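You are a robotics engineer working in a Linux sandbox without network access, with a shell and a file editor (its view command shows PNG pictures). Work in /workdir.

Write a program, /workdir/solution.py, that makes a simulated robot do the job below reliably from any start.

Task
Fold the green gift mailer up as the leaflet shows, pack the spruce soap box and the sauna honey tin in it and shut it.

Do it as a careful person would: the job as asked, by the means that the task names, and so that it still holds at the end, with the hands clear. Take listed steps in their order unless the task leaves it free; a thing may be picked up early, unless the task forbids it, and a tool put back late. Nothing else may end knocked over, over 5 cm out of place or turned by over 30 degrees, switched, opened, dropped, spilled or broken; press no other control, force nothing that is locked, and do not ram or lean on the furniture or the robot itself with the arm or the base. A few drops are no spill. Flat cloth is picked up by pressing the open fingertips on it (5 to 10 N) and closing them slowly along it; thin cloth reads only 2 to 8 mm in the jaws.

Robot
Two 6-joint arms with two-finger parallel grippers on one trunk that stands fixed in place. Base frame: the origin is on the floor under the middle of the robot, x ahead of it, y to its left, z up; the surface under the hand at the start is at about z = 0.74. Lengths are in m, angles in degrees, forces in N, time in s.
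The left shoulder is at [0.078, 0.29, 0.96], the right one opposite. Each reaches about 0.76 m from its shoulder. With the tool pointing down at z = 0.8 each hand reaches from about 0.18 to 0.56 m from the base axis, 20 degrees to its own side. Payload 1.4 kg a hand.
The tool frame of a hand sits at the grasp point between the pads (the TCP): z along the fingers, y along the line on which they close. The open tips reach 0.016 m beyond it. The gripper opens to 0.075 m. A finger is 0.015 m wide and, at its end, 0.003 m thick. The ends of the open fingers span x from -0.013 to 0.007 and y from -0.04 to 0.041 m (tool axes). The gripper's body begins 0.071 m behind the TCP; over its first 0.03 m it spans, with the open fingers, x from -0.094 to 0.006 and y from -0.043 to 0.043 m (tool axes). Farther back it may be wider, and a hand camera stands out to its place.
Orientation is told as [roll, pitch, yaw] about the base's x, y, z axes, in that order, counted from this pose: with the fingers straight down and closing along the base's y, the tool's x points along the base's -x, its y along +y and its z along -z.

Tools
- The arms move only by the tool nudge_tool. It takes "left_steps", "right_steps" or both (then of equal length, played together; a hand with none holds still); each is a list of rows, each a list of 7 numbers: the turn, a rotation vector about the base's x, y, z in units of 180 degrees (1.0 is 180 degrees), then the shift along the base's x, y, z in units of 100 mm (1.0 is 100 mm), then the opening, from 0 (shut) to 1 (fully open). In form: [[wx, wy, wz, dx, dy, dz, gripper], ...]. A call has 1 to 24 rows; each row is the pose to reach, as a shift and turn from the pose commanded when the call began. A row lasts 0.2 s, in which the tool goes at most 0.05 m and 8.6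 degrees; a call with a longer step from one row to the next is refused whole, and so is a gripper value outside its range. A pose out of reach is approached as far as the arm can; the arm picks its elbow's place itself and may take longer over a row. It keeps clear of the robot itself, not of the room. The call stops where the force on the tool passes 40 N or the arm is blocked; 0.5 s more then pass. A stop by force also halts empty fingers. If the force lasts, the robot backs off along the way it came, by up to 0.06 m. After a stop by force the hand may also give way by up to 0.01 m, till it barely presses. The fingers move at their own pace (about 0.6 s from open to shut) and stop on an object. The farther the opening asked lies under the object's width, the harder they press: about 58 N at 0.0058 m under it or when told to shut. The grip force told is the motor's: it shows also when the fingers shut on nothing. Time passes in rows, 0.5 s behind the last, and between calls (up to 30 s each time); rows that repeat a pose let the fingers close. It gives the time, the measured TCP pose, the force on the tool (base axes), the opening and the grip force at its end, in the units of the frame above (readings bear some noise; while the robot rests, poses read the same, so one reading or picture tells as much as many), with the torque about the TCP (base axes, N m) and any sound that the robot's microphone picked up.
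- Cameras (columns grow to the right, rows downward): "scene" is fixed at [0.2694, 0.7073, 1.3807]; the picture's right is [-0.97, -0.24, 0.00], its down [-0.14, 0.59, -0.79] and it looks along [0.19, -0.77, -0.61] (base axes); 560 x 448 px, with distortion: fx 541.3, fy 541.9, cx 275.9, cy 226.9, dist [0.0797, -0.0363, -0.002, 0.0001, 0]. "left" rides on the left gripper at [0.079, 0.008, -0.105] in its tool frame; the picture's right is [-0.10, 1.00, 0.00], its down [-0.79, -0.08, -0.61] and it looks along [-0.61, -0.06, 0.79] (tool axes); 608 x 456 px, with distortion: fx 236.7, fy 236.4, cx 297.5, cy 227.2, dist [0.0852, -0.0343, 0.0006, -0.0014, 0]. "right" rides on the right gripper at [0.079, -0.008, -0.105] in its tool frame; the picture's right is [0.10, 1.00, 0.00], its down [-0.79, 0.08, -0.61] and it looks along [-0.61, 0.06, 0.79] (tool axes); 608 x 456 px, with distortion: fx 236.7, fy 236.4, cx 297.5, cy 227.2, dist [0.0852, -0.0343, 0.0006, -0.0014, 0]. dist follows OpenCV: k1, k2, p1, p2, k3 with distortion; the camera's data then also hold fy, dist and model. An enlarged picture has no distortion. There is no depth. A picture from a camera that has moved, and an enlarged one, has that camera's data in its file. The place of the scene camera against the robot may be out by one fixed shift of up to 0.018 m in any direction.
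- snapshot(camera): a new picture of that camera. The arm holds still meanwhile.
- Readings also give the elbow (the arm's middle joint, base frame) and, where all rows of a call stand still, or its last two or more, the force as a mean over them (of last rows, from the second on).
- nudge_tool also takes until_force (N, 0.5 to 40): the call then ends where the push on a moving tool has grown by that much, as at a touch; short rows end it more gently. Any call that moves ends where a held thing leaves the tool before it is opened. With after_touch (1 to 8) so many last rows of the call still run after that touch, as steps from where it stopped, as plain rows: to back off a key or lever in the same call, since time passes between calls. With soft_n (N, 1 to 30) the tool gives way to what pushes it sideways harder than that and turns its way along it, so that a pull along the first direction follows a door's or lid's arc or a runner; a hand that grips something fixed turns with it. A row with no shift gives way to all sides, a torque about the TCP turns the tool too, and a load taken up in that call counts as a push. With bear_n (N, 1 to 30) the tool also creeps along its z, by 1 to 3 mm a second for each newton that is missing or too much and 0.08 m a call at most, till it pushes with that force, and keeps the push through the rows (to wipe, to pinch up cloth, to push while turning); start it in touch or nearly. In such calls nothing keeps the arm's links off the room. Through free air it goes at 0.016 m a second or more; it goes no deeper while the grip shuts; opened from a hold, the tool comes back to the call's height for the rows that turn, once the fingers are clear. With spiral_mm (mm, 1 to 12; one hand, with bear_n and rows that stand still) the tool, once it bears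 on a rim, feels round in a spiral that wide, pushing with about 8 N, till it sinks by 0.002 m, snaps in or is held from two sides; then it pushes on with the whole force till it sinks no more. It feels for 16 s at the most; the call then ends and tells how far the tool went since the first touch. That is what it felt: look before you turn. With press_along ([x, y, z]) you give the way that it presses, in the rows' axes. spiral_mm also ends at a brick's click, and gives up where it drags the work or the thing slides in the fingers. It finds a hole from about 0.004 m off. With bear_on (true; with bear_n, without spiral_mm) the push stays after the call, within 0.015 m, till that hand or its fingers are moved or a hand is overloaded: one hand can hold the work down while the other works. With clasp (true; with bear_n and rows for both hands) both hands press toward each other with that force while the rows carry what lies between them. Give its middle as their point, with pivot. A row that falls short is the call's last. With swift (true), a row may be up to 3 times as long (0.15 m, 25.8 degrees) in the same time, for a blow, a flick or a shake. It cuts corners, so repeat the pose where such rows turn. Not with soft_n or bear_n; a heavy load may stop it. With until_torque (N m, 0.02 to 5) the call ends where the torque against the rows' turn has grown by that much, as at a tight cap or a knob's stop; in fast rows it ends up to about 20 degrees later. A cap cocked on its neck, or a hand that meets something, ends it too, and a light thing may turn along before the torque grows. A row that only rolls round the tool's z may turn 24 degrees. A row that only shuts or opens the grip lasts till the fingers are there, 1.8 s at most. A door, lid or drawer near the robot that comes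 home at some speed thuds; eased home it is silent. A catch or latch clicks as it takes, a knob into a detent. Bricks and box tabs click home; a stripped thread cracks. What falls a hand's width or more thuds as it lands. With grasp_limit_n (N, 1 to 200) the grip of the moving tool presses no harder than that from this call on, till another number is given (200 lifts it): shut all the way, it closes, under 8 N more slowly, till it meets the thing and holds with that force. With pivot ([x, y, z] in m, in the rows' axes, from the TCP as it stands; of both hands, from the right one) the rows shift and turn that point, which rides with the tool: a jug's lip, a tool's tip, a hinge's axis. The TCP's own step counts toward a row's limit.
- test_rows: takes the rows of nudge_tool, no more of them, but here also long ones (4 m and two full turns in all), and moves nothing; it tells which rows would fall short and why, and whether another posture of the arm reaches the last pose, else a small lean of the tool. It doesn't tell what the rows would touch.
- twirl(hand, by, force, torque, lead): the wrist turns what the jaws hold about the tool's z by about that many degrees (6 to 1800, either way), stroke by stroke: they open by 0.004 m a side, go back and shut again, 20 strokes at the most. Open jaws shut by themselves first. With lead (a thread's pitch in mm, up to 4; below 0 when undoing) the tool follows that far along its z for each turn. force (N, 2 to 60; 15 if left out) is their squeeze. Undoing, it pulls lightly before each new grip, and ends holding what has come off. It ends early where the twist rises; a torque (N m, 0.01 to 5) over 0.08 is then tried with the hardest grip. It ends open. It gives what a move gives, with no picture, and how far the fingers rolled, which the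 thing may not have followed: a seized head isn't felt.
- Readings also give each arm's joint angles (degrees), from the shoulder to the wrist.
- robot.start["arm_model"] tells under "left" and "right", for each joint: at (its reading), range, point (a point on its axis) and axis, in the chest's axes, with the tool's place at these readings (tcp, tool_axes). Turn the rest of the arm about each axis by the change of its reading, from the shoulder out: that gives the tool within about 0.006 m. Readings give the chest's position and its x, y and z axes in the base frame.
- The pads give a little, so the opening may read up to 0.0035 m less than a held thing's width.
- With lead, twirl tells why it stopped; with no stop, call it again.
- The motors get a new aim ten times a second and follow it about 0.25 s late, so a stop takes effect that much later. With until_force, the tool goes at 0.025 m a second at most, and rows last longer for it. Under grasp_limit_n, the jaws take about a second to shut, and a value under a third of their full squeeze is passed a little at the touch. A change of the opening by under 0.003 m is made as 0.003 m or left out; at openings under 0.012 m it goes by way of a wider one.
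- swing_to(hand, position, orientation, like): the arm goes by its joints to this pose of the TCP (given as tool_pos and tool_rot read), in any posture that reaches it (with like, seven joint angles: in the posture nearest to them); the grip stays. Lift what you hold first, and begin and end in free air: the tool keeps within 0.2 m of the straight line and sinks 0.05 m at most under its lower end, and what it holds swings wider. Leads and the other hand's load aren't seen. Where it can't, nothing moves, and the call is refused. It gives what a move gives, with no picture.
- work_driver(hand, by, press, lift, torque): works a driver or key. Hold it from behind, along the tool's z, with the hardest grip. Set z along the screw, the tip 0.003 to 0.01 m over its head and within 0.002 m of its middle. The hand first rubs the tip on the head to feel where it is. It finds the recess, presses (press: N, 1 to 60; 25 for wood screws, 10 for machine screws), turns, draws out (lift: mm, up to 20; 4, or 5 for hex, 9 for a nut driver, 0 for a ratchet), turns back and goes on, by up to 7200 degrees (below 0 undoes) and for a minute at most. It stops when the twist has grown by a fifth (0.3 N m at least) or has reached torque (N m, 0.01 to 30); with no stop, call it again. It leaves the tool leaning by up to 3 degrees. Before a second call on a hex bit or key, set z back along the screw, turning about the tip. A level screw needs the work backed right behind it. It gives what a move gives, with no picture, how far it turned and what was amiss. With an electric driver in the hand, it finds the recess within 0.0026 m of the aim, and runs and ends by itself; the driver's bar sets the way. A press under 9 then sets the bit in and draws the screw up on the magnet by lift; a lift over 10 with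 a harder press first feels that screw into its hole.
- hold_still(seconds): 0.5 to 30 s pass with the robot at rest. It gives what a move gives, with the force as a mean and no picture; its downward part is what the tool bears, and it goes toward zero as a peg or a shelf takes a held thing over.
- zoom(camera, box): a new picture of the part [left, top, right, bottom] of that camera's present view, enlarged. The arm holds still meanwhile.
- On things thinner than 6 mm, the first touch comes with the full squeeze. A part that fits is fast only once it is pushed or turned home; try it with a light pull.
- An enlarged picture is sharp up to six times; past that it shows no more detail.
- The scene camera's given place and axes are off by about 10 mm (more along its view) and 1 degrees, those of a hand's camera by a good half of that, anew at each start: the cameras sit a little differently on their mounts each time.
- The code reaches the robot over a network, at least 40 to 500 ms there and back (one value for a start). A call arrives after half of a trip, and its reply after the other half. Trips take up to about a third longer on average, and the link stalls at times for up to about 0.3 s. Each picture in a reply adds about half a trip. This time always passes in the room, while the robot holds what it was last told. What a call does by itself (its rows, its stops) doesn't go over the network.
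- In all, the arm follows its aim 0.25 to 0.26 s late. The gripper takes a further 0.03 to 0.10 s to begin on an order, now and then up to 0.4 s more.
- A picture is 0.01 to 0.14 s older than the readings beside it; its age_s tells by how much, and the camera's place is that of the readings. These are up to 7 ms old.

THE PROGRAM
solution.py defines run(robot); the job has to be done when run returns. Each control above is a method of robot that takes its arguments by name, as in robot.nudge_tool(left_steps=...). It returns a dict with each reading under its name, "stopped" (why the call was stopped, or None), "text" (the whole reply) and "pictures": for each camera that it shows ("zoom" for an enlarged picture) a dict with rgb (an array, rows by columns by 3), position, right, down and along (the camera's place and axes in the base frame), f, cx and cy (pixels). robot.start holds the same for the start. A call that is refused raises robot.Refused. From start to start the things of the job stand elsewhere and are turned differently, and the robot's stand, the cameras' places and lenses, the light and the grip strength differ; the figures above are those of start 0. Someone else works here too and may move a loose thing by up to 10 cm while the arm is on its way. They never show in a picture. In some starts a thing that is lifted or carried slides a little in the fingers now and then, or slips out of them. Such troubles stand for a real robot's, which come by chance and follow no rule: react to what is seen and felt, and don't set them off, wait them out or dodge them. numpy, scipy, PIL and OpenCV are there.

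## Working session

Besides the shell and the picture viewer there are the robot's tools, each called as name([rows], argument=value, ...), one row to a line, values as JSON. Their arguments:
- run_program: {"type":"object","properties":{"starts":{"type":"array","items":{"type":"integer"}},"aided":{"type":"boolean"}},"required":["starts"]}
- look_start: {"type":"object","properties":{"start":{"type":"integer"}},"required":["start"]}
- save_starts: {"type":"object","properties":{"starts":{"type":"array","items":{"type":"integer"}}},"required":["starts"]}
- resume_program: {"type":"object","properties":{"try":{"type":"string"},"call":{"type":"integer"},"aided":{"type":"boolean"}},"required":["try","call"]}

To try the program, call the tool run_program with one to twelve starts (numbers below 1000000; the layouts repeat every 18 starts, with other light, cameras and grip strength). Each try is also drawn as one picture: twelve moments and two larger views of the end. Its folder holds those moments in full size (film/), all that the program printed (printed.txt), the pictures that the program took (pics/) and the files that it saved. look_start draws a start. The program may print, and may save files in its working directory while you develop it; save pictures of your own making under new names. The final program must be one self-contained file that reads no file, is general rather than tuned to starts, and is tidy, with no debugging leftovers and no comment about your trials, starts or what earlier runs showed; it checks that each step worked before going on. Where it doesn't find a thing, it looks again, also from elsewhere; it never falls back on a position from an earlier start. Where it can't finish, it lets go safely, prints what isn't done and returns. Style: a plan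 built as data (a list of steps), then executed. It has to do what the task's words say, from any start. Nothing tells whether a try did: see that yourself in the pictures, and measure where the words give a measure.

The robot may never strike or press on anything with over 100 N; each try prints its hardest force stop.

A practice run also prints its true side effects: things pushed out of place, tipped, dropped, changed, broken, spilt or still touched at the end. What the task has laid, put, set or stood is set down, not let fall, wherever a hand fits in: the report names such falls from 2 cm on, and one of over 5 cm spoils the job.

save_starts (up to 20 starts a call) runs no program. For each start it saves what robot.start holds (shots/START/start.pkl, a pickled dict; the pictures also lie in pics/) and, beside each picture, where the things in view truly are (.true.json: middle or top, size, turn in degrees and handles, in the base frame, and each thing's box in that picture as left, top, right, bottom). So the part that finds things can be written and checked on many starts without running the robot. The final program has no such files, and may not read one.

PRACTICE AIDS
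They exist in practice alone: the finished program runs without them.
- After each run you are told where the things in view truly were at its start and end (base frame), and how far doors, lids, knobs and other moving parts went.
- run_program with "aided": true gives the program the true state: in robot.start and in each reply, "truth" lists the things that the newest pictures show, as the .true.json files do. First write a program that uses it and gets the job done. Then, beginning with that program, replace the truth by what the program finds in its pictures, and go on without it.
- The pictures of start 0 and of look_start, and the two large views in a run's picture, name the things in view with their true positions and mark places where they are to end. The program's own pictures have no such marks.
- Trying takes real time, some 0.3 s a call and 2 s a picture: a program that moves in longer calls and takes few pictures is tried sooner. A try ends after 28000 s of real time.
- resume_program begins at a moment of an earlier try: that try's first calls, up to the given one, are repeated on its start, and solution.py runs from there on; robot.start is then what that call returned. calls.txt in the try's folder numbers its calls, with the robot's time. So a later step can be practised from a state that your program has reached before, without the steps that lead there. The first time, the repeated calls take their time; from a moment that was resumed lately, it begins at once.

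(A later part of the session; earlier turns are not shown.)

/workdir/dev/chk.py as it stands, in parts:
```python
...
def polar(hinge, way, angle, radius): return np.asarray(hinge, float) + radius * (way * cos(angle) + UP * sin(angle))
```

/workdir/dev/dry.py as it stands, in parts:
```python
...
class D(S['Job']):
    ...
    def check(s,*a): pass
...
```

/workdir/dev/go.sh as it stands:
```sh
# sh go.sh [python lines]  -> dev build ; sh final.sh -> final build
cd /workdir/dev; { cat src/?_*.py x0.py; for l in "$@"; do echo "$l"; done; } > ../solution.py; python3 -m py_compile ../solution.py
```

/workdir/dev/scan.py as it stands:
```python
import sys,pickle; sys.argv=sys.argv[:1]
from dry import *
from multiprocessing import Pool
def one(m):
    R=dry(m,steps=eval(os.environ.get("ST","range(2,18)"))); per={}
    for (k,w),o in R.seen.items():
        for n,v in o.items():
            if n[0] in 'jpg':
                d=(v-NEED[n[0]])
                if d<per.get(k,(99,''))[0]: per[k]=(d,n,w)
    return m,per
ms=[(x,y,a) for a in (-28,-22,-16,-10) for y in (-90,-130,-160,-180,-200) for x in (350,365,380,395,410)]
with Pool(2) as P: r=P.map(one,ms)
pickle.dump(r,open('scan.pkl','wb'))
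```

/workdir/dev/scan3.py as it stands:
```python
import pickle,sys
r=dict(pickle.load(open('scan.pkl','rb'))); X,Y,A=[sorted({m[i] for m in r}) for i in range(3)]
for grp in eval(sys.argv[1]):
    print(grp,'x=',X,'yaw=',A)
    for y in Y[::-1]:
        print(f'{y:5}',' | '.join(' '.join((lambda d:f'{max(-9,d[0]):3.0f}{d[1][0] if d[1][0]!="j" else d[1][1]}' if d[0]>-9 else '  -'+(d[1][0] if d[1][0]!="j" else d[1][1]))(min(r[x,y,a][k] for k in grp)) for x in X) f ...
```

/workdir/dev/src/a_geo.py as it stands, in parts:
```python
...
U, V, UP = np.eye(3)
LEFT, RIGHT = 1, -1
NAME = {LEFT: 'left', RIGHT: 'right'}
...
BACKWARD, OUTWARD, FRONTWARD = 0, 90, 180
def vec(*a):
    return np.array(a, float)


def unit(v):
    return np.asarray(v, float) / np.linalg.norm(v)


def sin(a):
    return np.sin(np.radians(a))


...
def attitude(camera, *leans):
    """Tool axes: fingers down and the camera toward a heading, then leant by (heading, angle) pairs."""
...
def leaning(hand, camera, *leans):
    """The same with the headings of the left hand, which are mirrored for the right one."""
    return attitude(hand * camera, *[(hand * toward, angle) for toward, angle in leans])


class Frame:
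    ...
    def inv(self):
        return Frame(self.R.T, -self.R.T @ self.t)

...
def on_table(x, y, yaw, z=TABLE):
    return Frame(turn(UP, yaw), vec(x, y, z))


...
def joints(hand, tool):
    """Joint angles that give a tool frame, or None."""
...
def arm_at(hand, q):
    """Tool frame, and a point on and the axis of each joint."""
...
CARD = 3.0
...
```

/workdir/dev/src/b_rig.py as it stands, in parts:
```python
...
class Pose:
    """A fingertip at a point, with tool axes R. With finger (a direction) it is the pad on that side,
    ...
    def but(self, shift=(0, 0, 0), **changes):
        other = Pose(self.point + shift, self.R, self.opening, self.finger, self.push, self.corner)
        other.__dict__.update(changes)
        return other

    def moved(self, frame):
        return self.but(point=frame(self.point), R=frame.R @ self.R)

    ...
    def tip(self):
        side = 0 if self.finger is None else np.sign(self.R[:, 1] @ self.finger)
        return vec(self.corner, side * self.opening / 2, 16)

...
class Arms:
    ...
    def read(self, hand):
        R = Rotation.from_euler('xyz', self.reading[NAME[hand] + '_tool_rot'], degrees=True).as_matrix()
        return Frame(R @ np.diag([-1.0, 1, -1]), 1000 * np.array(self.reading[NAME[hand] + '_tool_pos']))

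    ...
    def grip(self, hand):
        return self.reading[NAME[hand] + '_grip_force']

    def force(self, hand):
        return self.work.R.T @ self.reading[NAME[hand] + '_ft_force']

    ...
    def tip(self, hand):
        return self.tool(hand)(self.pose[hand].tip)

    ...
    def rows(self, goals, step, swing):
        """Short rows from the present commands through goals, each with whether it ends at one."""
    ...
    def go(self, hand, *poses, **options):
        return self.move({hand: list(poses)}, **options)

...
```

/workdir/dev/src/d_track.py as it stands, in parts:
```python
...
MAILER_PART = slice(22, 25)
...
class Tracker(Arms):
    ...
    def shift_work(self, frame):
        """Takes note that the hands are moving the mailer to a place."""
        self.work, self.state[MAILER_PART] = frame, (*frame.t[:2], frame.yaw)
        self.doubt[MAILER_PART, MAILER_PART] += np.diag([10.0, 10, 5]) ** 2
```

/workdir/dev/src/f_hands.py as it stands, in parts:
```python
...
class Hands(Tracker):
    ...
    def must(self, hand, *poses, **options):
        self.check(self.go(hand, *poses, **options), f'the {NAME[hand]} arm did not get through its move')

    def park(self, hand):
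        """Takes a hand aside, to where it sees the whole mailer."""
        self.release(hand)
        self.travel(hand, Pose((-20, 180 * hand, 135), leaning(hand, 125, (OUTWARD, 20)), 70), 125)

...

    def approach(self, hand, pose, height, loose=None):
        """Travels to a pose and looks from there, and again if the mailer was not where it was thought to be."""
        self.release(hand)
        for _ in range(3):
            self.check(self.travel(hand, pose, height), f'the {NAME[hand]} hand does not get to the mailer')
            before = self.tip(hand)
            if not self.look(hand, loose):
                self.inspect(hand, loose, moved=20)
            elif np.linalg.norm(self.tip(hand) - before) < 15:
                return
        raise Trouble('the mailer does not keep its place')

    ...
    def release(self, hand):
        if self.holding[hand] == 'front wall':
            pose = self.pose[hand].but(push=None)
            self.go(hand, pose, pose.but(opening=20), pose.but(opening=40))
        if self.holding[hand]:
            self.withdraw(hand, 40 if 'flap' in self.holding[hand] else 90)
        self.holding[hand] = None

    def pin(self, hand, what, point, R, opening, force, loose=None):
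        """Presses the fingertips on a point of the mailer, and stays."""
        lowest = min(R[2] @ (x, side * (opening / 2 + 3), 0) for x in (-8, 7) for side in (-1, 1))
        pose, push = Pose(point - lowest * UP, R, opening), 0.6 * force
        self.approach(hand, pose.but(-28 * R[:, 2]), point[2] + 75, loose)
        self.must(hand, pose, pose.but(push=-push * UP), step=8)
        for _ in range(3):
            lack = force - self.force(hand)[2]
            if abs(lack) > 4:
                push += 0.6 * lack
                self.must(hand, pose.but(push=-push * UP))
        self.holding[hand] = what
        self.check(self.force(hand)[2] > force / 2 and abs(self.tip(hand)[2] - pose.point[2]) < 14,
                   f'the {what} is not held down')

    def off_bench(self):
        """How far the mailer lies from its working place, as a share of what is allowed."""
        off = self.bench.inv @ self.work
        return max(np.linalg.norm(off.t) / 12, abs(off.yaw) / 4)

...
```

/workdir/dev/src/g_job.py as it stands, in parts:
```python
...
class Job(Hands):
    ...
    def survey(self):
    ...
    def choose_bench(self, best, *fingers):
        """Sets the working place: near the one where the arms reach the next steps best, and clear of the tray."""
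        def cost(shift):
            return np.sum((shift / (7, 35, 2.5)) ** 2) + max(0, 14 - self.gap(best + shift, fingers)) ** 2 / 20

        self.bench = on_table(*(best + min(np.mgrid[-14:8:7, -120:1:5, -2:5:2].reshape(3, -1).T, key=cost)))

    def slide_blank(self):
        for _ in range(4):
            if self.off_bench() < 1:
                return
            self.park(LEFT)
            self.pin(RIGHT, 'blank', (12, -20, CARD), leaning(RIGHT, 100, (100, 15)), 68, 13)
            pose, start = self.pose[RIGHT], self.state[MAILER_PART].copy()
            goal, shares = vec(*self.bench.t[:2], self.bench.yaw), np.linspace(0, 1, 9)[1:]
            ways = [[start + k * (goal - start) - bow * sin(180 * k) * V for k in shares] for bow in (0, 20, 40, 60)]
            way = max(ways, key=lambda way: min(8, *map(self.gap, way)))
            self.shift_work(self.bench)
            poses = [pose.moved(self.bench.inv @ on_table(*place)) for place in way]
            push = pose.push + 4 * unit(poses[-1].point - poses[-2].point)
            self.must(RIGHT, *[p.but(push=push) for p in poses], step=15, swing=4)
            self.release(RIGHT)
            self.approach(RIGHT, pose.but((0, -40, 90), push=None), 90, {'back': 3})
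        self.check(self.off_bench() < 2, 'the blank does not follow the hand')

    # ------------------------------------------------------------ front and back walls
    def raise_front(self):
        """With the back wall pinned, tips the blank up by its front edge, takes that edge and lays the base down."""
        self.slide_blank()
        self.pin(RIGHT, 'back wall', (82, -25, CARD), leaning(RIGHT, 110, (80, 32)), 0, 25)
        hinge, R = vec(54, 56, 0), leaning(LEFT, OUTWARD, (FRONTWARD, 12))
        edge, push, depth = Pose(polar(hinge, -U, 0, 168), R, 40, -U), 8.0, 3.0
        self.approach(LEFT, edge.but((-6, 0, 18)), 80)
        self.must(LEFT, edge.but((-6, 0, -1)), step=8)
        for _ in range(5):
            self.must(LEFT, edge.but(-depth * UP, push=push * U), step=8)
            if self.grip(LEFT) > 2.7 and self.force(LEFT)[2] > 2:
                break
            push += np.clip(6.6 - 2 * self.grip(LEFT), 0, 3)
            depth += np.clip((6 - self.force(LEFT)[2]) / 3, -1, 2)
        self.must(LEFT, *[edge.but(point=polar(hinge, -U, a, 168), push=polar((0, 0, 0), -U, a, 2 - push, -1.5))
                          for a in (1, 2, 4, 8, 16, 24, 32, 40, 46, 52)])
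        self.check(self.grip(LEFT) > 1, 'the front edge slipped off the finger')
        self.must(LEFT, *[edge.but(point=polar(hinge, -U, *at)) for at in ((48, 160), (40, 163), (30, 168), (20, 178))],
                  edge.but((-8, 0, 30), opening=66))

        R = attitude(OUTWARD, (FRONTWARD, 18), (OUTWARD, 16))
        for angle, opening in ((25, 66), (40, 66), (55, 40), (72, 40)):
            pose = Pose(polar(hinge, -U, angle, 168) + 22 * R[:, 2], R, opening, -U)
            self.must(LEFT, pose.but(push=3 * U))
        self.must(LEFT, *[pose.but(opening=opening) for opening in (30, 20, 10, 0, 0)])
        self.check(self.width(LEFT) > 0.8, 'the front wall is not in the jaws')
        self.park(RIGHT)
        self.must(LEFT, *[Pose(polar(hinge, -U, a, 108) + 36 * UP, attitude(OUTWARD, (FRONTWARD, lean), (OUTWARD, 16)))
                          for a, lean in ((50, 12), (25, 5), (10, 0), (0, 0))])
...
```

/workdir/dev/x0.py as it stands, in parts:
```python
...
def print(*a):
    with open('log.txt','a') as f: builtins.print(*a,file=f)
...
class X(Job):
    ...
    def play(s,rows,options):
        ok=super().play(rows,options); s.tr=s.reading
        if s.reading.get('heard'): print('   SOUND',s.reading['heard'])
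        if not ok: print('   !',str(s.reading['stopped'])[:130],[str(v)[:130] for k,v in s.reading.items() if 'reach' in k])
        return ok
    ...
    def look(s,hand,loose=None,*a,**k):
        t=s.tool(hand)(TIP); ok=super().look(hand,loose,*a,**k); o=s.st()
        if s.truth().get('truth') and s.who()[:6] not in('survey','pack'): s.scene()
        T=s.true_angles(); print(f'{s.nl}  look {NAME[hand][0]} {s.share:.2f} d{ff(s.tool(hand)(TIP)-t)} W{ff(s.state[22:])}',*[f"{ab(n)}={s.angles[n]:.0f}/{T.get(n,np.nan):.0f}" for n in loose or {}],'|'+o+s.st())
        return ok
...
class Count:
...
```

View /workdir/v/m.png

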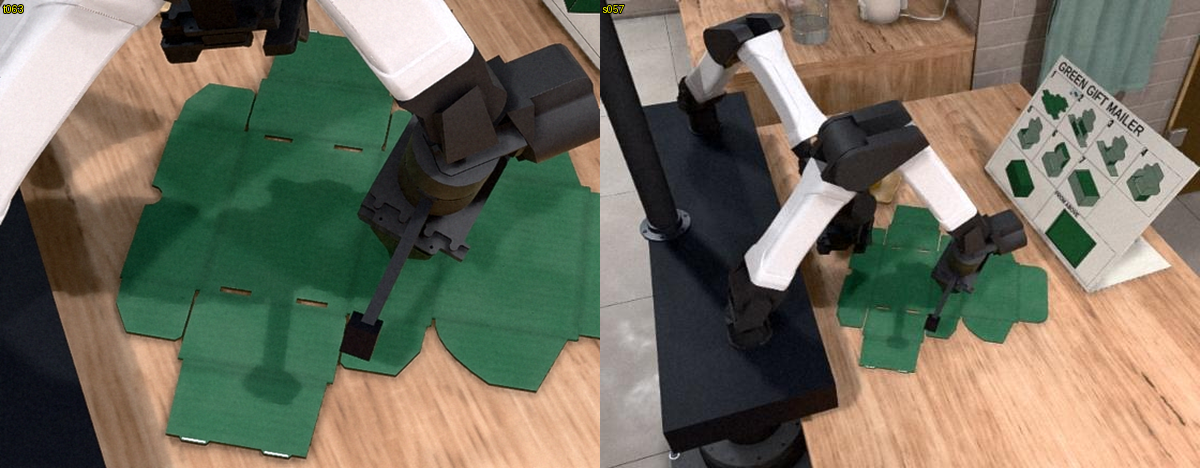

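```bash
cd /workdir/dev; cat kfit.py | cut -c1-200 | head -30; head -c 700 ../runs/068_start3/calls.txt; ls ../runs/068_start3 | grep -v -E "look|s0|t0|ck_" | tr '\n' ' '
```

```text
exec(open('lib0.py').read().split('import builtins')[0]); exec(open('kin.py').read())
import sys
D={'left':[],'right':[]}
for f in sys.argv[1:]:
  for cmd,r,kw in pickle.load(open(f,'rb')):
    if r['stopped'] or kw: continue
    for h in D:
        p,R=np.array(r[h+'_tool_pos']),rpy(*r[h+'_tool_rot']); q=ik(h,p,R); qc=ik(h,*cmd[h])
        if qc is None or q is None: continue
        _,_,P,A=fk(h,q,True); tau=-(np.cross(A,p-P)@r[h+'_ft_force']+A@r[h+'_ft_torque'])
        D[h].append((np.radians(qc-q),tau))
for h in D:
    d=np.array(D[h])
    for j in range(6):
        k,c=np.polyfit(d[:,0,j],d[:,1,j],1); print(h,j,round(k,1),round(c,2),'res',np.std(d[:,1,j]-k*d[:,0,j]-c).round(2),'tau range',d[:,1,j].min().round(2),d[:,1,j].max().round(2))
1 0.2 s snapshot
2 1.2 s snapshot
3 4.7 s nudge_tool
4 5.1 s snapshot
5 5.6 s snapshot
6 7.7 s nudge_tool
7 8.0 s snapshot
8 8.6 s snapshot
9 11.9 s nudge_tool
10 14.4 s nudge_tool
11 14.7 s snapshot
12 15.3 s snapshot
13 17.3 s nudge_tool
14 18.3 s nudge_tool
15 19.3 s nudge_tool
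16 22.5 s nudge_tool
17 24.1 s nudge_tool
18 25.5 s nudge_tool
19 25.8 s snapshot
20 26.5 s snapshot
21 28.4 s nudge_tool
22 28.7 s snapshot
23 29.3 s snapshot
24 31.1 s nudge_tool
25 32.7 s nudge_tool
26 33.0 s snapshot
27 33.6 s snapshot
28 35.8 s nudge_tool
29 36.9 s nudge_tool
30 37.9 s nudge_tool
31 40.5 s nudge_tool
32 42.2 s nudge_tool
33 43.6 s nudge_tool
34 43.9 s snapshot
35 44.6 s snapshot
36 46.1 s nudgcalls.txt film film.png log.txt pics printed.txt solution.py 
```

```bash
cd /workdir/dev; python3 - <<'E'
p='x0.py'; s=open(p).read()
s=s.replace("        if s.reading.get('heard')","        with open('plays.pkl','ab') as f: pickle.dump((s.robot.n,dict(s.aim),{k:v for k,v in s.reading.items() if k not in('pictures','text')},options,set(s.adrift),list(rows[0][0])),f)\n        if s.reading.get('heard')")
open(p,'w').write(s)
E
cat > e18.py <<'E'
def run(robot):
    b=X(Count(robot)); b.survey(); b.choose_bench((376,-105,-22)); b.park(LEFT)
    R=leaning(RIGHT,100,(100,12)); p=Pose((55,-10,4.6),R,68)
    b.approach(RIGHT,p.but(25*UP),80)
    for d in (0,-1,-2,-3,-4,-5,-4,-3,-2,-1,0,2): b.go(RIGHT,p.but(d*UP))
    def T(): print(b.reading['text'][:60],{k:v for k,v in b.reading.items() if k not in b.robot.start and k!='truth'},'aim-read',b.aim[RIGHT].t-b.read(RIGHT).t)
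    b.go(RIGHT,*[p.but(2*UP)]*5,bear_n=6,press_along=[0,0,-1]); T(); print(b.reading['text'])
    start,goal=b.state[22:].copy(),vec(*b.bench.t[:2],b.bench.yaw)
    way=[start+k*(goal-start) for k in np.linspace(0,1,9)[1:]]; b.shift_work(b.bench)
    P=[p.but(2*UP).moved(b.bench.inv@on_table(*w)) for w in way]
    b.go(RIGHT,*P,P[-1],P[-1],step=15,swing=4,bear_n=6,press_along=[0,0,-1]); T()
    b.go(RIGHT,P[-1],P[-1],P[-1]); T()
    b.go(RIGHT,p.but(30*UP)); T(); b.look(RIGHT,moved=15)
    b.go(RIGHT,p.but(60*UP)); T(); b.park(RIGHT)
    R=leaning(LEFT,OUTWARD,(FRONTWARD,12)); p=Pose((-135,56,0),R,40,-U)
    b.approach(LEFT,p.but(25*UP),80)
    for d in (2,0,-2,-4,-6,-8,-10,-12,-8,-4,0,4): b.go(LEFT,p.but(d*UP))
    b.go(LEFT,p.but(60*UP))
E
sh go.sh "$(cat e18.py)"
```

```text
(no output)
```

run_program(starts=[0,3], aided=true)

```text
start 0: the program crashed; ended at 41 s after 33 calls; force stops 0; side effects: none; picture: runs/069_start0/film.png
truly, at the start (base frame, m): green gift mailer middle [0.276, -0.104, 0.741], turned -76.0 degrees; spruce soap box middle [0.388, 0.231, 0.753], turned 119.0 degrees; green gift mailer inside top [0.28, -0.103, 0.743], turned -76.0 degrees; sauna honey tin middle [0.304, 0.191, 0.753], turned 109.0 degrees; green gift mailer back wall middle [0.358, -0.084, 0.741], turned to -0.0 degrees (shut 90.0, open 0.0); green gift mailer right back ear middle [0.383, -0.19, 0.741], turned to 0.0 degrees (shut 90.0, open 0.0); green gift mailer left back ear middle [0.331, 0.021, 0.741], turned to 0.0 degrees (shut 90.0, open 0.0); small order tray middle [0.348, 0.212, 0.745], turned 115.0 degrees; green gift mailer lid middle [0.439, -0.064, 0.741], turned to -0.0 degrees (shut 90.0, open 0.0); green gift mailer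 right outer wall middle [0.304, -0.22, 0.741], turned to -0.0 degrees (shut 90.0, open 0.0); green gift mailer front wall middle [0.194, -0.124, 0.741], turned to 0.0 degrees (shut 90.0, open 0.0); green gift mailer left outer wall middle [0.248, 0.011, 0.741], turned to -0.0 degrees (shut 90.0, open 0.0); green gift mailer left inner wall middle [0.232, 0.076, 0.741], turned to 0.0 degrees (shut 90.0, open 0.0); green gift mailer left wall top middle [0.24, 0.044, 0.741], turned to 0.0 degrees (shut 90.0, open 0.0); green gift mailer right lid wing middle [0.463, -0.161, 0.741], turned to 0.0 degrees (shut 90.0, open 0.0); green gift mailer right wall top middle [0.313, -0.253, 0.741], turned to 0.0 degrees (shut 90.0, open 0.0)
truly, at the end (base frame, m): green gift mailer middle [0.323, -0.132, 0.742], turned -75.0 degrees; spruce soap box middle [0.389, 0.231, 0.753], turned 119.0 degrees; green gift mailer inside top [0.327, -0.131, 0.743], turned -75.0 degrees; sauna honey tin middle [0.305, 0.191, 0.753], turned 109.0 degrees; green gift mailer left front ear middle [0.214, -0.048, 0.742], turned to 0.0 degrees (shut 90.0, open 0.0); green gift mailer right inner wall middle [0.371, -0.312, 0.742], turned to 0.0 degrees (shut 90.0, open 0.0); green gift mailer front wall middle [0.241, -0.154, 0.742], turned to -0.0 degrees (shut 90.0, open 0.0); green gift mailer right wall top middle [0.362, -0.28, 0.742], turned to 0.0 degrees (shut 90.0, open 0.0); green gift mailer left outer wall middle [0.292, -0.017, 0.742], turned to 0.0 degrees (shut 90.0, open 0.0); green gift mailer left wall top middle [0.283, 0.016, 0.742], turned to 0.0 degrees (shut 90.0, open 0.0); green gift mailer right outer wall middle [0.353, -0.247, 0.742], turned to 0.0 degrees (shut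 90.0, open 0.0); green gift mailer left inner wall middle [0.275, 0.048, 0.742], turned to -0.0 degrees (shut 90.0, open 0.0); green gift mailer right front ear middle [0.271, -0.259, 0.742], turned to 0.0 degrees (shut 90.0, open 0.0); green gift mailer right back ear middle [0.431, -0.216, 0.742], turned to 0.0 degrees (shut 90.0, open 0.0); green gift mailer left back ear middle [0.375, -0.006, 0.742], turned to 0.0 degrees (shut 90.0, open 0.0); green gift mailer back wall middle [0.405, -0.11, 0.742], turned to -0.0 degrees (shut 90.0, open 0.0)
truly, parts that move: green gift mailer back wall turns from 90 (shut) to 0 (open) degrees: -0 at the start, -0 to -0 on the way, -0 at the end; green gift mailer right back ear turns from 90 (shut) to 0 (open) degrees: 0 at the start, 0 to 0 on the way, 0 at the end; green gift mailer left back ear turns from 90 (shut) to 0 (open) degrees: 0 at the start, 0 to 0 on the way, 0 at the end; green gift mailer lid turns from 90 (shut) to 0 (open) degrees: -0 at the start, -0 to -0 on the way, 0 at the end; green gift mailer right outer wall turns from 90 (shut) to 0 (open) degrees: -0 at the start, -0 to -0 on the way, 0 at the end; green gift mailer front wall turns from 90 (shut) to 0 (open) degrees: 0 at the start, 0 to 0 on the way, -0 at the end; green gift mailer left outer wall turns from 90 (shut) to 0 (open) degrees: -0 at the start, -0 to -0 on the way, 0 at the end; green gift mailer left inner wall turns from 90 (shut) to 0 (open) degrees: 0 at the start, 0 to 0 on the way, -0 at the end
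Traceback (most recent call last):
  File "solution.py", line 1476, in run
    b.approach(LEFT,p.but(25*UP),80)
    ~~~~~~~~~~^^^^^^^^^^^^^^^^^^^^^^
  File "solution.py", line 786, in approach
    self.check(self.travel(hand, pose, height), f'the {NAME[hand]} hand does not get to the mailer')
    ~~~~~~~~~~^^^^^^^^^^^^^^^^^^^^^^^^^^^^^^^^^^^^^^^^^^^^^^^^^^^^^^^^^^^^^^^^^^^^^^^^^^^^^^^^^^^^^^
  File "solution.py", line 764, in check
    raise Trouble(trouble)
<run_path>.Trouble: the left hand does not get to the mailer

start 3: the program crashed; ended at 43 s after 33 calls; force stops 0; side effects: none; picture: runs/069_start3/film.png
truly, at the start (base frame, m): green gift mailer middle [0.271, -0.176, 0.741], turned -124.0 degrees; spruce soap box middle [0.436, 0.218, 0.753], turned 150.0 degrees; green gift mailer inside top [0.275, -0.178, 0.743], turned -124.0 degrees; sauna honey tin middle [0.383, 0.141, 0.753], turned 140.0 degrees; water jug middle [0.385, 0.67, 0.912], turned -70.0 degrees; green gift mailer left outer wall middle [0.338, -0.077, 0.741], turned to -0.0 degrees (shut 90.0, open 0.0); green gift mailer back wall middle [0.342, -0.223, 0.741], turned to -0.0 degrees (shut 90.0, open 0.0); green gift mailer front wall middle [0.201, -0.129, 0.741], turned to 0.0 degrees (shut 90.0, open 0.0); green gift mailer left back ear middle [0.401, -0.132, 0.741], turned to 0.0 degrees (shut 90.0, open 0.0); green gift mailer left wall top middle [0.357, -0.049, 0.741], turned to 0.0 degrees (shut 90.0, open 0.0); green gift mailer left front ear middle [0.263, -0.039, 0.741], turned to -0.0 degrees (shut 90.0, open 0.0); green gift mailer left inner wall middle [0.375, -0.021, 0.741], turned to 0.0 degrees (shut 90.0, open 0.0); green gift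 mailer right outer wall middle [0.205, -0.275, 0.741], turned to -0.0 degrees (shut 90.0, open 0.0); green gift mailer lid middle [0.41, -0.269, 0.741], turned to -0.0 degrees (shut 90.0, open 0.0); green gift mailer right back ear middle [0.28, -0.312, 0.741], turned to 0.0 degrees (shut 90.0, open 0.0); green gift mailer left lid wing middle [0.466, -0.187, 0.741], turned to 0.0 degrees (shut 90.0, open 0.0)
truly, at the end (base frame, m): green gift mailer middle [0.308, -0.172, 0.742], turned -121.0 degrees; spruce soap box middle [0.436, 0.218, 0.753], turned 150.0 degrees; green gift mailer inside top [0.312, -0.174, 0.743], turned -121.0 degrees; sauna honey tin middle [0.383, 0.141, 0.753], turned 140.0 degrees; green gift mailer front wall middle [0.236, -0.129, 0.742], turned to -0.0 degrees (shut 90.0, open 0.0); green gift mailer left front ear middle [0.292, -0.036, 0.742], turned to 0.0 degrees (shut 90.0, open 0.0); green gift mailer right inner wall middle [0.214, -0.332, 0.742], turned to 0.0 degrees (shut 90.0, open 0.0); green gift mailer right wall top middle [0.231, -0.304, 0.742], turned to -0.0 degrees (shut 90.0, open 0.0); green gift mailer left outer wall middle [0.369, -0.07, 0.742], turned to 0.0 degrees (shut 90.0, open 0.0); green gift mailer right outer wall middle [0.248, -0.275, 0.742], turned to 0.0 degrees (shut 90.0, open 0.0); green gift mailer left wall top middle [0.386, -0.041, 0.742], turned to 0.0 degrees (shut 90.0, open 0.0); green gift mailer right front ear middle [0.182, -0.223, 0.742], turned to 0.0 degrees (shut 90.0, open 0.0); green gift mailer right back ear middle [0.325, -0.308, 0.742], turned to 0.1 degrees (shut 90.0, open 0.0); green gift mailer left inner wall middle [0.403, -0.012, 0.742], turned to 0.0 degrees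 (shut 90.0, open 0.0); green gift mailer left back ear middle [0.435, -0.121, 0.742], turned to 0.0 degrees (shut 90.0, open 0.0); green gift mailer back wall middle [0.381, -0.215, 0.742], turned to -0.0 degrees (shut 90.0, open 0.0)
truly, parts that move: green gift mailer left outer wall turns from 90 (shut) to 0 (open) degrees: -0 at the start, -0 to -0 on the way, 0 at the end; green gift mailer back wall turns from 90 (shut) to 0 (open) degrees: -0 at the start, -0 to -0 on the way, -0 at the end; green gift mailer front wall turns from 90 (shut) to 0 (open) degrees: 0 at the start, 0 to 0 on the way, -0 at the end; green gift mailer left back ear turns from 90 (shut) to 0 (open) degrees: 0 at the start, 0 to 0 on the way, 0 at the end; green gift mailer left wall top turns from 90 (shut) to 0 (open) degrees: 0 at the start, 0 to 0 on the way, 0 at the end; green gift mailer left front ear turns from 90 (shut) to 0 (open) degrees: -0 at the start, -0 to -0 on the way, 0 at the end; green gift mailer left inner wall turns from 90 (shut) to 0 (open) degrees: 0 at the start, 0 to 0 on the way, 0 at the end; green gift mailer right outer wall turns from 90 (shut) to 0 (open) degrees: -0 at the start, -0 to -0 on the way, 0 at the end
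Traceback (most recent call last):
  File "solution.py", line 1476, in run
    b.approach(LEFT,p.but(25*UP),80)
    ~~~~~~~~~~^^^^^^^^^^^^^^^^^^^^^^
  File "solution.py", line 786, in approach
    self.check(self.travel(hand, pose, height), f'the {NAME[hand]} hand does not get to the mailer')
    ~~~~~~~~~~^^^^^^^^^^^^^^^^^^^^^^^^^^^^^^^^^^^^^^^^^^^^^^^^^^^^^^^^^^^^^^^^^^^^^^^^^^^^^^^^^^^^^^
  File "solution.py", line 764, in check
    raise Trouble(trouble)
<run_path>.Trouble: the left hand does not get to the mailer
```

```bash
cd /workdir/runs; for d in 069*; do tail -n +12 $d/log.txt | cut -c1-330 | grep -v -E "^(left|right|chest)_? ?[a-z]"; tail -3 $d/printed.txt; done
```

```text
13  r 49,-12,6 e-6,-2,1 F-1,1,10 g69/0.1 |
14  r 49,-12,5 e-6,-2,1 F-4,0,12 g69/0.0 |
15  r 49,-12,5 e-6,-2,2 F-3,0,11 g69/0.0 |
16  r 50,-12,5 e-5,-2,3 F-5,-2,16 g69/0.1 |
17  r 49,-12,4 e-6,-2,4 F-7,0,20 g69/0.0 |
18  r 49,-12,4 e-6,-2,5 F-6,0,21 g69/0.0 |
19  r 49,-12,4 e-6,-2,4 F-5,0,20 g69/0.0 |
20  r 50,-12,5 e-5,-2,3 F-1,1,14 g69/0.0 |
21  r 50,-12,5 e-5,-2,3 F-2,1,10 g69/0.1 |
22  r 50,-12,6 e-5,-2,2 F-3,1,7 g69/0.0 |
23  r 51,-11,7 e-4,-1,2 F-2,-1,1 g69/0.2 |
24  r 52,-10,7 e-3,0,0 F2,1,-2 g69/0.0 |
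25  r 52,-10,5 e-3,0,-2 F-1,1,11 g69/0.0 |
clock: 27.3
clock: 27.3
26  r 50,-9,5 e-5,1,-2 F-5,-2,7 g69/0.1 | M(322,-132,1,15,0)
clock: 31.6
27  r 50,-9,5 e-5,1,-2 F-5,-2,6 g69/0.0 |
clock: 33.0
28  r 56,-9,29 e1,1,-6 F1,1,-1 g69/0.0 |
clock: 33.9
29  look r 0.73 d43,-18,0 W322,-134,15 |
31  r 55,-9,59 e0,1,-5 F4,1,-1 g69/0.0 |
clock: 36.7
32 travel<park r -22,-178,131 e-2,2,-4 F-3,2,0 g69/0.0 |
   ! None ["row 6 (row 6: the arm would meet the robot's body; short by 0.015 m and 4.0 degrees)"]
33 travel<approach l -121,91,95 e14,35,70 F-1,4,0 g45/0.1 |
  File "solution.py", line 764, in check
    raise Trouble(trouble)
<run_path>.Trouble: the left hand does not get to the mailer
13  r 55,-11,5 e0,-1,0 F2,1,6 g69/0.1 |
14  r 55,-11,4 e0,-1,1 F1,0,9 g69/0.1 |
15  r 55,-11,4 e0,-1,1 F2,-1,16 g69/0.0 |
16  r 55,-11,4 e0,-1,2 F0,-2,20 g69/0.1 |
17  r 55,-12,4 e0,-2,3 F1,-3,22 g69/0.0 |
18  r 55,-12,3 e0,-2,4 F1,-3,26 g69/0.1 |
19  r 55,-12,4 e0,-2,3 F1,-1,20 g69/0.0 |
20  r 55,-11,4 e0,-1,3 F1,-1,14 g69/0.0 |
21  r 55,-11,4 e0,-1,2 F2,0,8 g69/0.1 |
22  r 55,-11,5 e0,-1,1 F-1,-2,4 g69/0.1 |
23  r 55,-11,5 e0,-1,0 F3,1,-1 g69/0.1 |
24  r 54,-10,7 e-1,0,0 F1,0,-2 g69/0.1 |
25  r 53,-12,5 e-2,-2,-2 F0,-2,5 g69/0.1 |
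clock: 30.4
clock: 30.4
26  r 44,-19,3 e-11,-9,-4 F-6,-3,8 g69/0.1 | M(308,-172,1,-31,0)
clock: 33.3
27  r 44,-19,3 e-11,-9,-4 F-6,-4,9 g69/0.0 |
clock: 34.8
28  r 58,-9,29 e3,1,-6 F0,0,-2 g69/0.1 |
clock: 35.8
29  look r 1.01 d44,50,1 W316,-182,-30 |
31  r 54,-9,59 e-1,1,-5 F1,1,-1 g69/0.1 |
clock: 38.2
32 travel<park r -22,-180,131 e-2,0,-4 F2,1,0 g69/0.1 |
   ! None ["row 8 (row 8: the arm would meet the robot's body; short by 0.014 m and 0.0 degrees)"]
33 travel<approach l -137,56,69 e-2,0,44 F0,0,1 g40/0.0 |
  File "solution.py", line 764, in check
    raise Trouble(trouble)
<run_path>.Trouble: the left hand does not get to the mailer
```

```bash
cd /workdir/dev; grep -A22 "^25 " ../runs/069_start3/log.txt | cut -c1-260 | grep -v "^left"; cat > k2.py <<'E'
import sys,glob,pickle
exec(''.join(open(f).read() for f in sorted(glob.glob('/workdir/dev/src/?_*.py'))))
np.set_printoptions(precision=2,suppress=True,linewidth=200)
def revive(o):
    if isinstance(o,dict):
        d={k:revive(v) for k,v in o.items() if k!='__c'}
        if '__c' not in o: return d
        x=object.__new__(globals()[o['__c']]); x.__dict__=d; return x
    return type(o)(map(revive,o)) if isinstance(o,(list,tuple)) else o
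def plays(d):
    f=open(d+'/plays.pkl','rb')
    while True:
        try: yield revive(pickle.load(f))
        except EOFError: return
def jt(h,aim,r):
    a=object.__new__(Arms); a.reading=r; T=a.read(h); q,qc=joints(h,T),joints(h,aim[h])
    if q is None or qc is None: return None
    _,P,A=arm_at(h,q); return qc-q,-(np.cross(A,T.t-P)@r[NAME[h]+'_ft_force']/1000+A@r[NAME[h]+'_ft_torque']),q
if __name__=='__main__':
    for n,aim,r,o,ad,hs in plays(sys.argv[1]):
        if int(sys.argv[2])<=n<=int(sys.argv[3]): dq,tau,q=jt(hs[0],aim,r); print(n,dq,tau)
E
python3 k2.py ../runs/069_start3 10 28
```

```text
25  r 53,-12,5 e-2,-2,-2 F0,-2,5 g69/0.1 |
clock: 30.4
clock: 30.4
right_tool_pos: [0.3058, -0.2189, 0.7583]
right_tool_rot: [2.3, -11.1, 44.1]
right_ft_force: [-1.2, -1.8, 5.1]
right_mean force: [0.18, -0.33, 1.51]
right_ft_torque: [0.11, 0.11, 0.04]
right_grip_width: 0.069
right_grip_force: 0.1
right_joint angles: [18.0, 20.5, 0.0, 137.4, 13.1, 83.1, -25.7]
right_elbow: [0.1669, -0.2648, 1.207]
10 [ 0.21  0.53  0.04 -1.93  0.61  0.61] [-0.08  0.42  0.45  0.09  0.04  0.05]
13 [ 0.12  0.16  0.4  -1.25  0.68  0.82] [0.24 1.77 1.75 0.39 0.02 0.06]
14 [-0.    0.36  0.28 -1.22  0.48  0.68] [ 0.12  2.19  1.5  -0.03  0.2   0.03]
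15 [ 0.06  0.55  0.2  -1.33  0.48  0.65] [ 0.56  3.58  2.22 -0.17  0.08  0.1 ]
16 [ 0.16  0.69  0.27 -1.61  0.58  0.75] [ 0.19  4.26  2.05 -0.66  0.4  -0.02]
17 [ 0.15  0.83  0.4  -1.96  0.54  0.75] [ 0.59  4.51  2.15 -0.71  0.21 -0.03]
18 [ 0.16  1.02  0.4  -2.16  0.54  0.76] [ 0.56  5.56  2.7  -0.8   0.28 -0.01]
19 [ 0.09  0.75  0.18 -1.52  0.48  0.68] [ 0.27  4.55  2.75 -0.27  0.31 -0.02]
20 [ 0.1   0.42  0.1  -1.02  0.52  0.68] [ 0.4   3.09  1.8  -0.28  0.11  0.02]
21 [ 0.13  0.28 -0.05 -0.44  0.57  0.7 ] [ 0.34  2.05  1.66  0.15 -0.    0.1 ]
22 [ 0.02 -0.    0.04 -0.12  0.51  0.6 ] [ 0.06  0.52 -0.23 -0.44  0.06  0.02]
23 [ 0.07 -0.22  0.12  0.1   0.55  0.57] [ 0.45  0.33  1.    0.58 -0.21  0.11]
24 [-0.09 -0.21 -0.08  0.46  0.48  0.39] [ 0.12 -0.36 -0.08  0.11 -0.11  0.07]
25 [-0.09 -0.69 -0.15  0.56  0.48  0.44] [ 0.31  0.81 -0.09 -0.49 -0.08  0.02]
26 [-0.2  -0.27 -0.33 -1.75 -0.99 -1.66] [-0.27  1.53 -1.14 -1.56 -0.14 -0.31]
27 [-0.21 -0.26 -0.35 -1.74 -0.99 -1.66] [-0.25  1.89 -0.98 -1.58 -0.11 -0.31]
28 [ 0.06 -1.1  -0.39  2.24 -0.49 -0.42] [-0.09 -0.56 -0.4  -0.06  0.03 -0.07]
```

```bash
cd /workdir/dev; python3 - <<'E'
p='src/f_hands.py'; s=open(p).read()
a=s.index("    def pin("); b=s.index("    def off_bench")
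s=s[:a]+'''    def pin(self, hand, what, point, R, opening, force, loose=None):
        """Presses the fingertips on a point of the mailer, and stays."""
        lowest = min(R[2] @ (x, side * (opening / 2 + 3), 0) for x in (-8, 7) for side in (-1, 1))
        pose, push = Pose(point - lowest * UP, R, opening), 0.5 * force
        self.approach(hand, pose.but(-28 * R[:, 2]), point[2] + 75, loose)
        self.must(hand, pose.but(6 * UP), pose.but(UP), step=8)
        self.holding[hand] = what
        for _ in range(4):
            self.must(hand, pose.but(push=-push * UP))
            lack = force - self.force(hand)[2]
            if lack < 3:
                break
            push += 0.5 * lack
        self.check(lack < force / 2 and abs(self.tip(hand)[2] - pose.point[2]) < 14, f'the {what} is not held down')

'''+s[b:]
open(p,'w').write(s)
p='src/g_job.py'; s=open(p).read()
a=s.index("    def slide_blank("); b=s.index("        R = attitude(OUTWARD, (FRONTWARD, 18)")
s=s[:a]+'''    def slide_blank(self):
        """Drags the blank under the open fingertips. They ease off slowly, so that it catches up with the soft arm."""
        for _ in range(5):
            if self.off_bench() < 1:
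                return
            self.park(LEFT)
            spot = (np.clip(325 - self.work.t[0], 55, 140), -10, CARD)
            self.pin(RIGHT, 'blank', spot, leaning(RIGHT, OUTWARD, (OUTWARD, 14)), 68, 10)
            pose, start = self.pose[RIGHT], self.state[MAILER_PART].copy()
            goal, shares = vec(*self.bench.t[:2], self.bench.yaw), np.linspace(0, 1, 9)
            ways = [[start + k * (goal - start) - bow * sin(180 * k) * V for k in shares] for bow in (0, 20, 40, 60)]
            way = max(ways, key=lambda way: min(8, *map(self.gap, way[1:])))
            self.shift_work(self.bench)
            poses = [pose.moved(self.bench.inv @ on_table(*place)) for place in way]
            poses = [b.but(push=10 * (0.4 * unit(b.point - a.point) - UP)) for a, b in zip(poses, poses[1:])]
            self.must(RIGHT, *poses, step=15, swing=4)
            self.must(RIGHT, *[pose.but(push=k * poses[-1].push) for k in np.linspace(0.8, -0.2, 8)])
            self.release(RIGHT)
            self.approach(RIGHT, pose.but((-30, -40, 90), push=None), 90, {'back': 3}, moved=12)
        self.check(self.off_bench() < 2, 'the blank does not follow the hand')

    # ------------------------------------------------------------ front and back walls
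    def raise_front(self):
        """With the back wall pinned, tips the blank up by its front edge, takes that edge and lays the base down."""
        self.slide_blank()
        self.pin(RIGHT, 'back wall', (100, -15, CARD), leaning(RIGHT, OUTWARD, (OUTWARD, 30)), 62, 28)
        hinge, R = vec(54, 48, 0), leaning(LEFT, OUTWARD, (FRONTWARD, 12))
        edge, push = Pose(polar(hinge, -U, 0, 168), R, 40, -U), 8.0
        self.approach(LEFT, edge.but((-6, 0, 18)), 80)
        self.must(LEFT, edge.but(-6 * U), edge.but(-6 * U, push=-3 * UP), step=8)
        for push in (8, 9.5, 11):
            self.must(LEFT, edge.but(push=push * U - 4 * UP), step=8)
            if self.grip(LEFT) > 2.7:
                break
        for angles in ((0, 0.5, 1, 2, 4, 8), (16, 24, 32, 40, 46, 52)):
            self.must(LEFT, *[edge.but(point=polar(hinge, -U, a, 168), push=polar((0, 0, 0), -U, a, a / 25 - push, -1.5))
                              for a in angles])
            self.check(self.grip(LEFT) > 1, 'the front edge slipped off the finger')
        self.must(LEFT, *[edge.but(point=polar(hinge, -U, *at)) for at in ((48, 160), (40, 163), (30, 168), (20, 178))],
                  edge.but((-8, 0, 30), opening=66))

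'''+s[b:]
open(p,'w').write(s)
p='src/f_hands.py'; s=open(p).read()
s=s.replace("def approach(self, hand, pose, height, loose=None):","def approach(self, hand, pose, height, loose=None, moved=3.0):").replace("if not self.look(hand, loose):\n                self.inspect","if not self.look(hand, loose, moved):\n                self.inspect")
open(p,'w').write(s)
E
sed -i 's/^ms=.*/ms=[(x,y,a) for a in (-28,-24,-20,-16) for y in (-100,-160,-180) for x in (360,375,390)]/' scan.py
ST='[2]' python3 scan.py >/dev/null; python3 scan3.py '[[2]]'; python3 dry.py 376 -175 -22 10 | grep '^2 '
```

```text
[2] x= [360, 375, 390] yaw= [-28, -24, -20, -16]
 -100  17g  17g  18g |  13g  13g  13g |   6g   6g   6g |  -0g  -1g  -1g
 -160   4g   5g   5g |  -2g  -2g  -2g |  -8g   -g   -g |   -g   -g   -g
 -180  -1g  -1g   -L |  -7g  -7g   -L |   -g   -g   -L |   -g   -L   -L
2 raise_front:941 jL=7 guard=13 jload=7
2 raise_front:944 jL=15 guard=15
2 raise_front:950 hh=24
2 raise_front:951 hh=25
2 park:772<raise_front:953 hh=12
```

```bash
cd /workdir/dev; cp src/g_job.py /tmp/g.py; for v in "-15 78 30 48" "-15 90 36 48" "-28 90 34 52" "-28 80 34 52" "-28 100 34 52" "-15 90 34 65"; do set -- $v; sed "s/(100, -15, CARD), leaning(RIGHT, OUTWARD, (OUTWARD, 30))/(100, $1, CARD), leaning(RIGHT, $2, ($2, $3))/; s/vec(54, 48, 0)/vec(54, $4, 0)/" /tmp/g.py > src/g_job.py; echo "$v:" $(python3 dry.py 376 -175 -22 8 | grep '^2 ' | sed 's/2 raise_front//'); done; cp /tmp/g.py src/g_job.py
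```

```text
-15 78 30 48: :941 jL=7 guard=13 jload=7 :944 guard=19 2 park:772<raise_front:953 hh=13
-15 90 36 48: :941 jL=7 guard=24 jload=7 :944 guard=26 2 park:772<raise_front:953 hh=19
-28 90 34 52: :941 jL=10 jload=10 2 park:772<raise_front:953 hh=25
-28 80 34 52: :941 jL=10 guard=30 jload=10
-28 100 34 52: :941 jL=10 guard=29 jload=10 :944 guard=29 2 park:772<raise_front:953 hh=19
-15 90 34 65:
```

```bash
cd /workdir/dev; sed -i "s/(100, -15, CARD), leaning(RIGHT, OUTWARD, (OUTWARD, 30))/(100, -10, CARD), leaning(RIGHT, 85, (85, 35))/; s/vec(54, 48, 0)/vec(54, 62, 0)/" src/g_job.py; python3 dry.py 376 -180 -20 6 | grep '^2 '; sh go.sh; cat > sum.sh <<'E'
# sh sum.sh : one summary per run of the last batch
cd /workdir; p=$(ls -d runs/* | tail -1 | sed 's/_start.*//'); [ -n "$1" ] && p=runs/$1; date
for d in ${p}_*; do echo "# $d $(tail -1 $d/calls.txt)"; grep -A30 Traceback $d/printed.txt | tail -4; grep -n -E "^Trouble|FAILED|DONE|   ! " $d/log.txt | sed 's/Trouble in the step//' | cut -c1-170 | head -12; grep "== ckpt" $d/log.txt | tail -1 | cut -c1-250; done
E
cat > lg.sh <<'E'
# sh lg.sh run from to : log lines
sed -n "$2,$3p" /workdir/runs/$1/log.txt | grep -v -E "${4:-let_go}" | cut -c1-200
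E
```

```text
2 raise_front:941 jL=11 guard=25 jload=11
```

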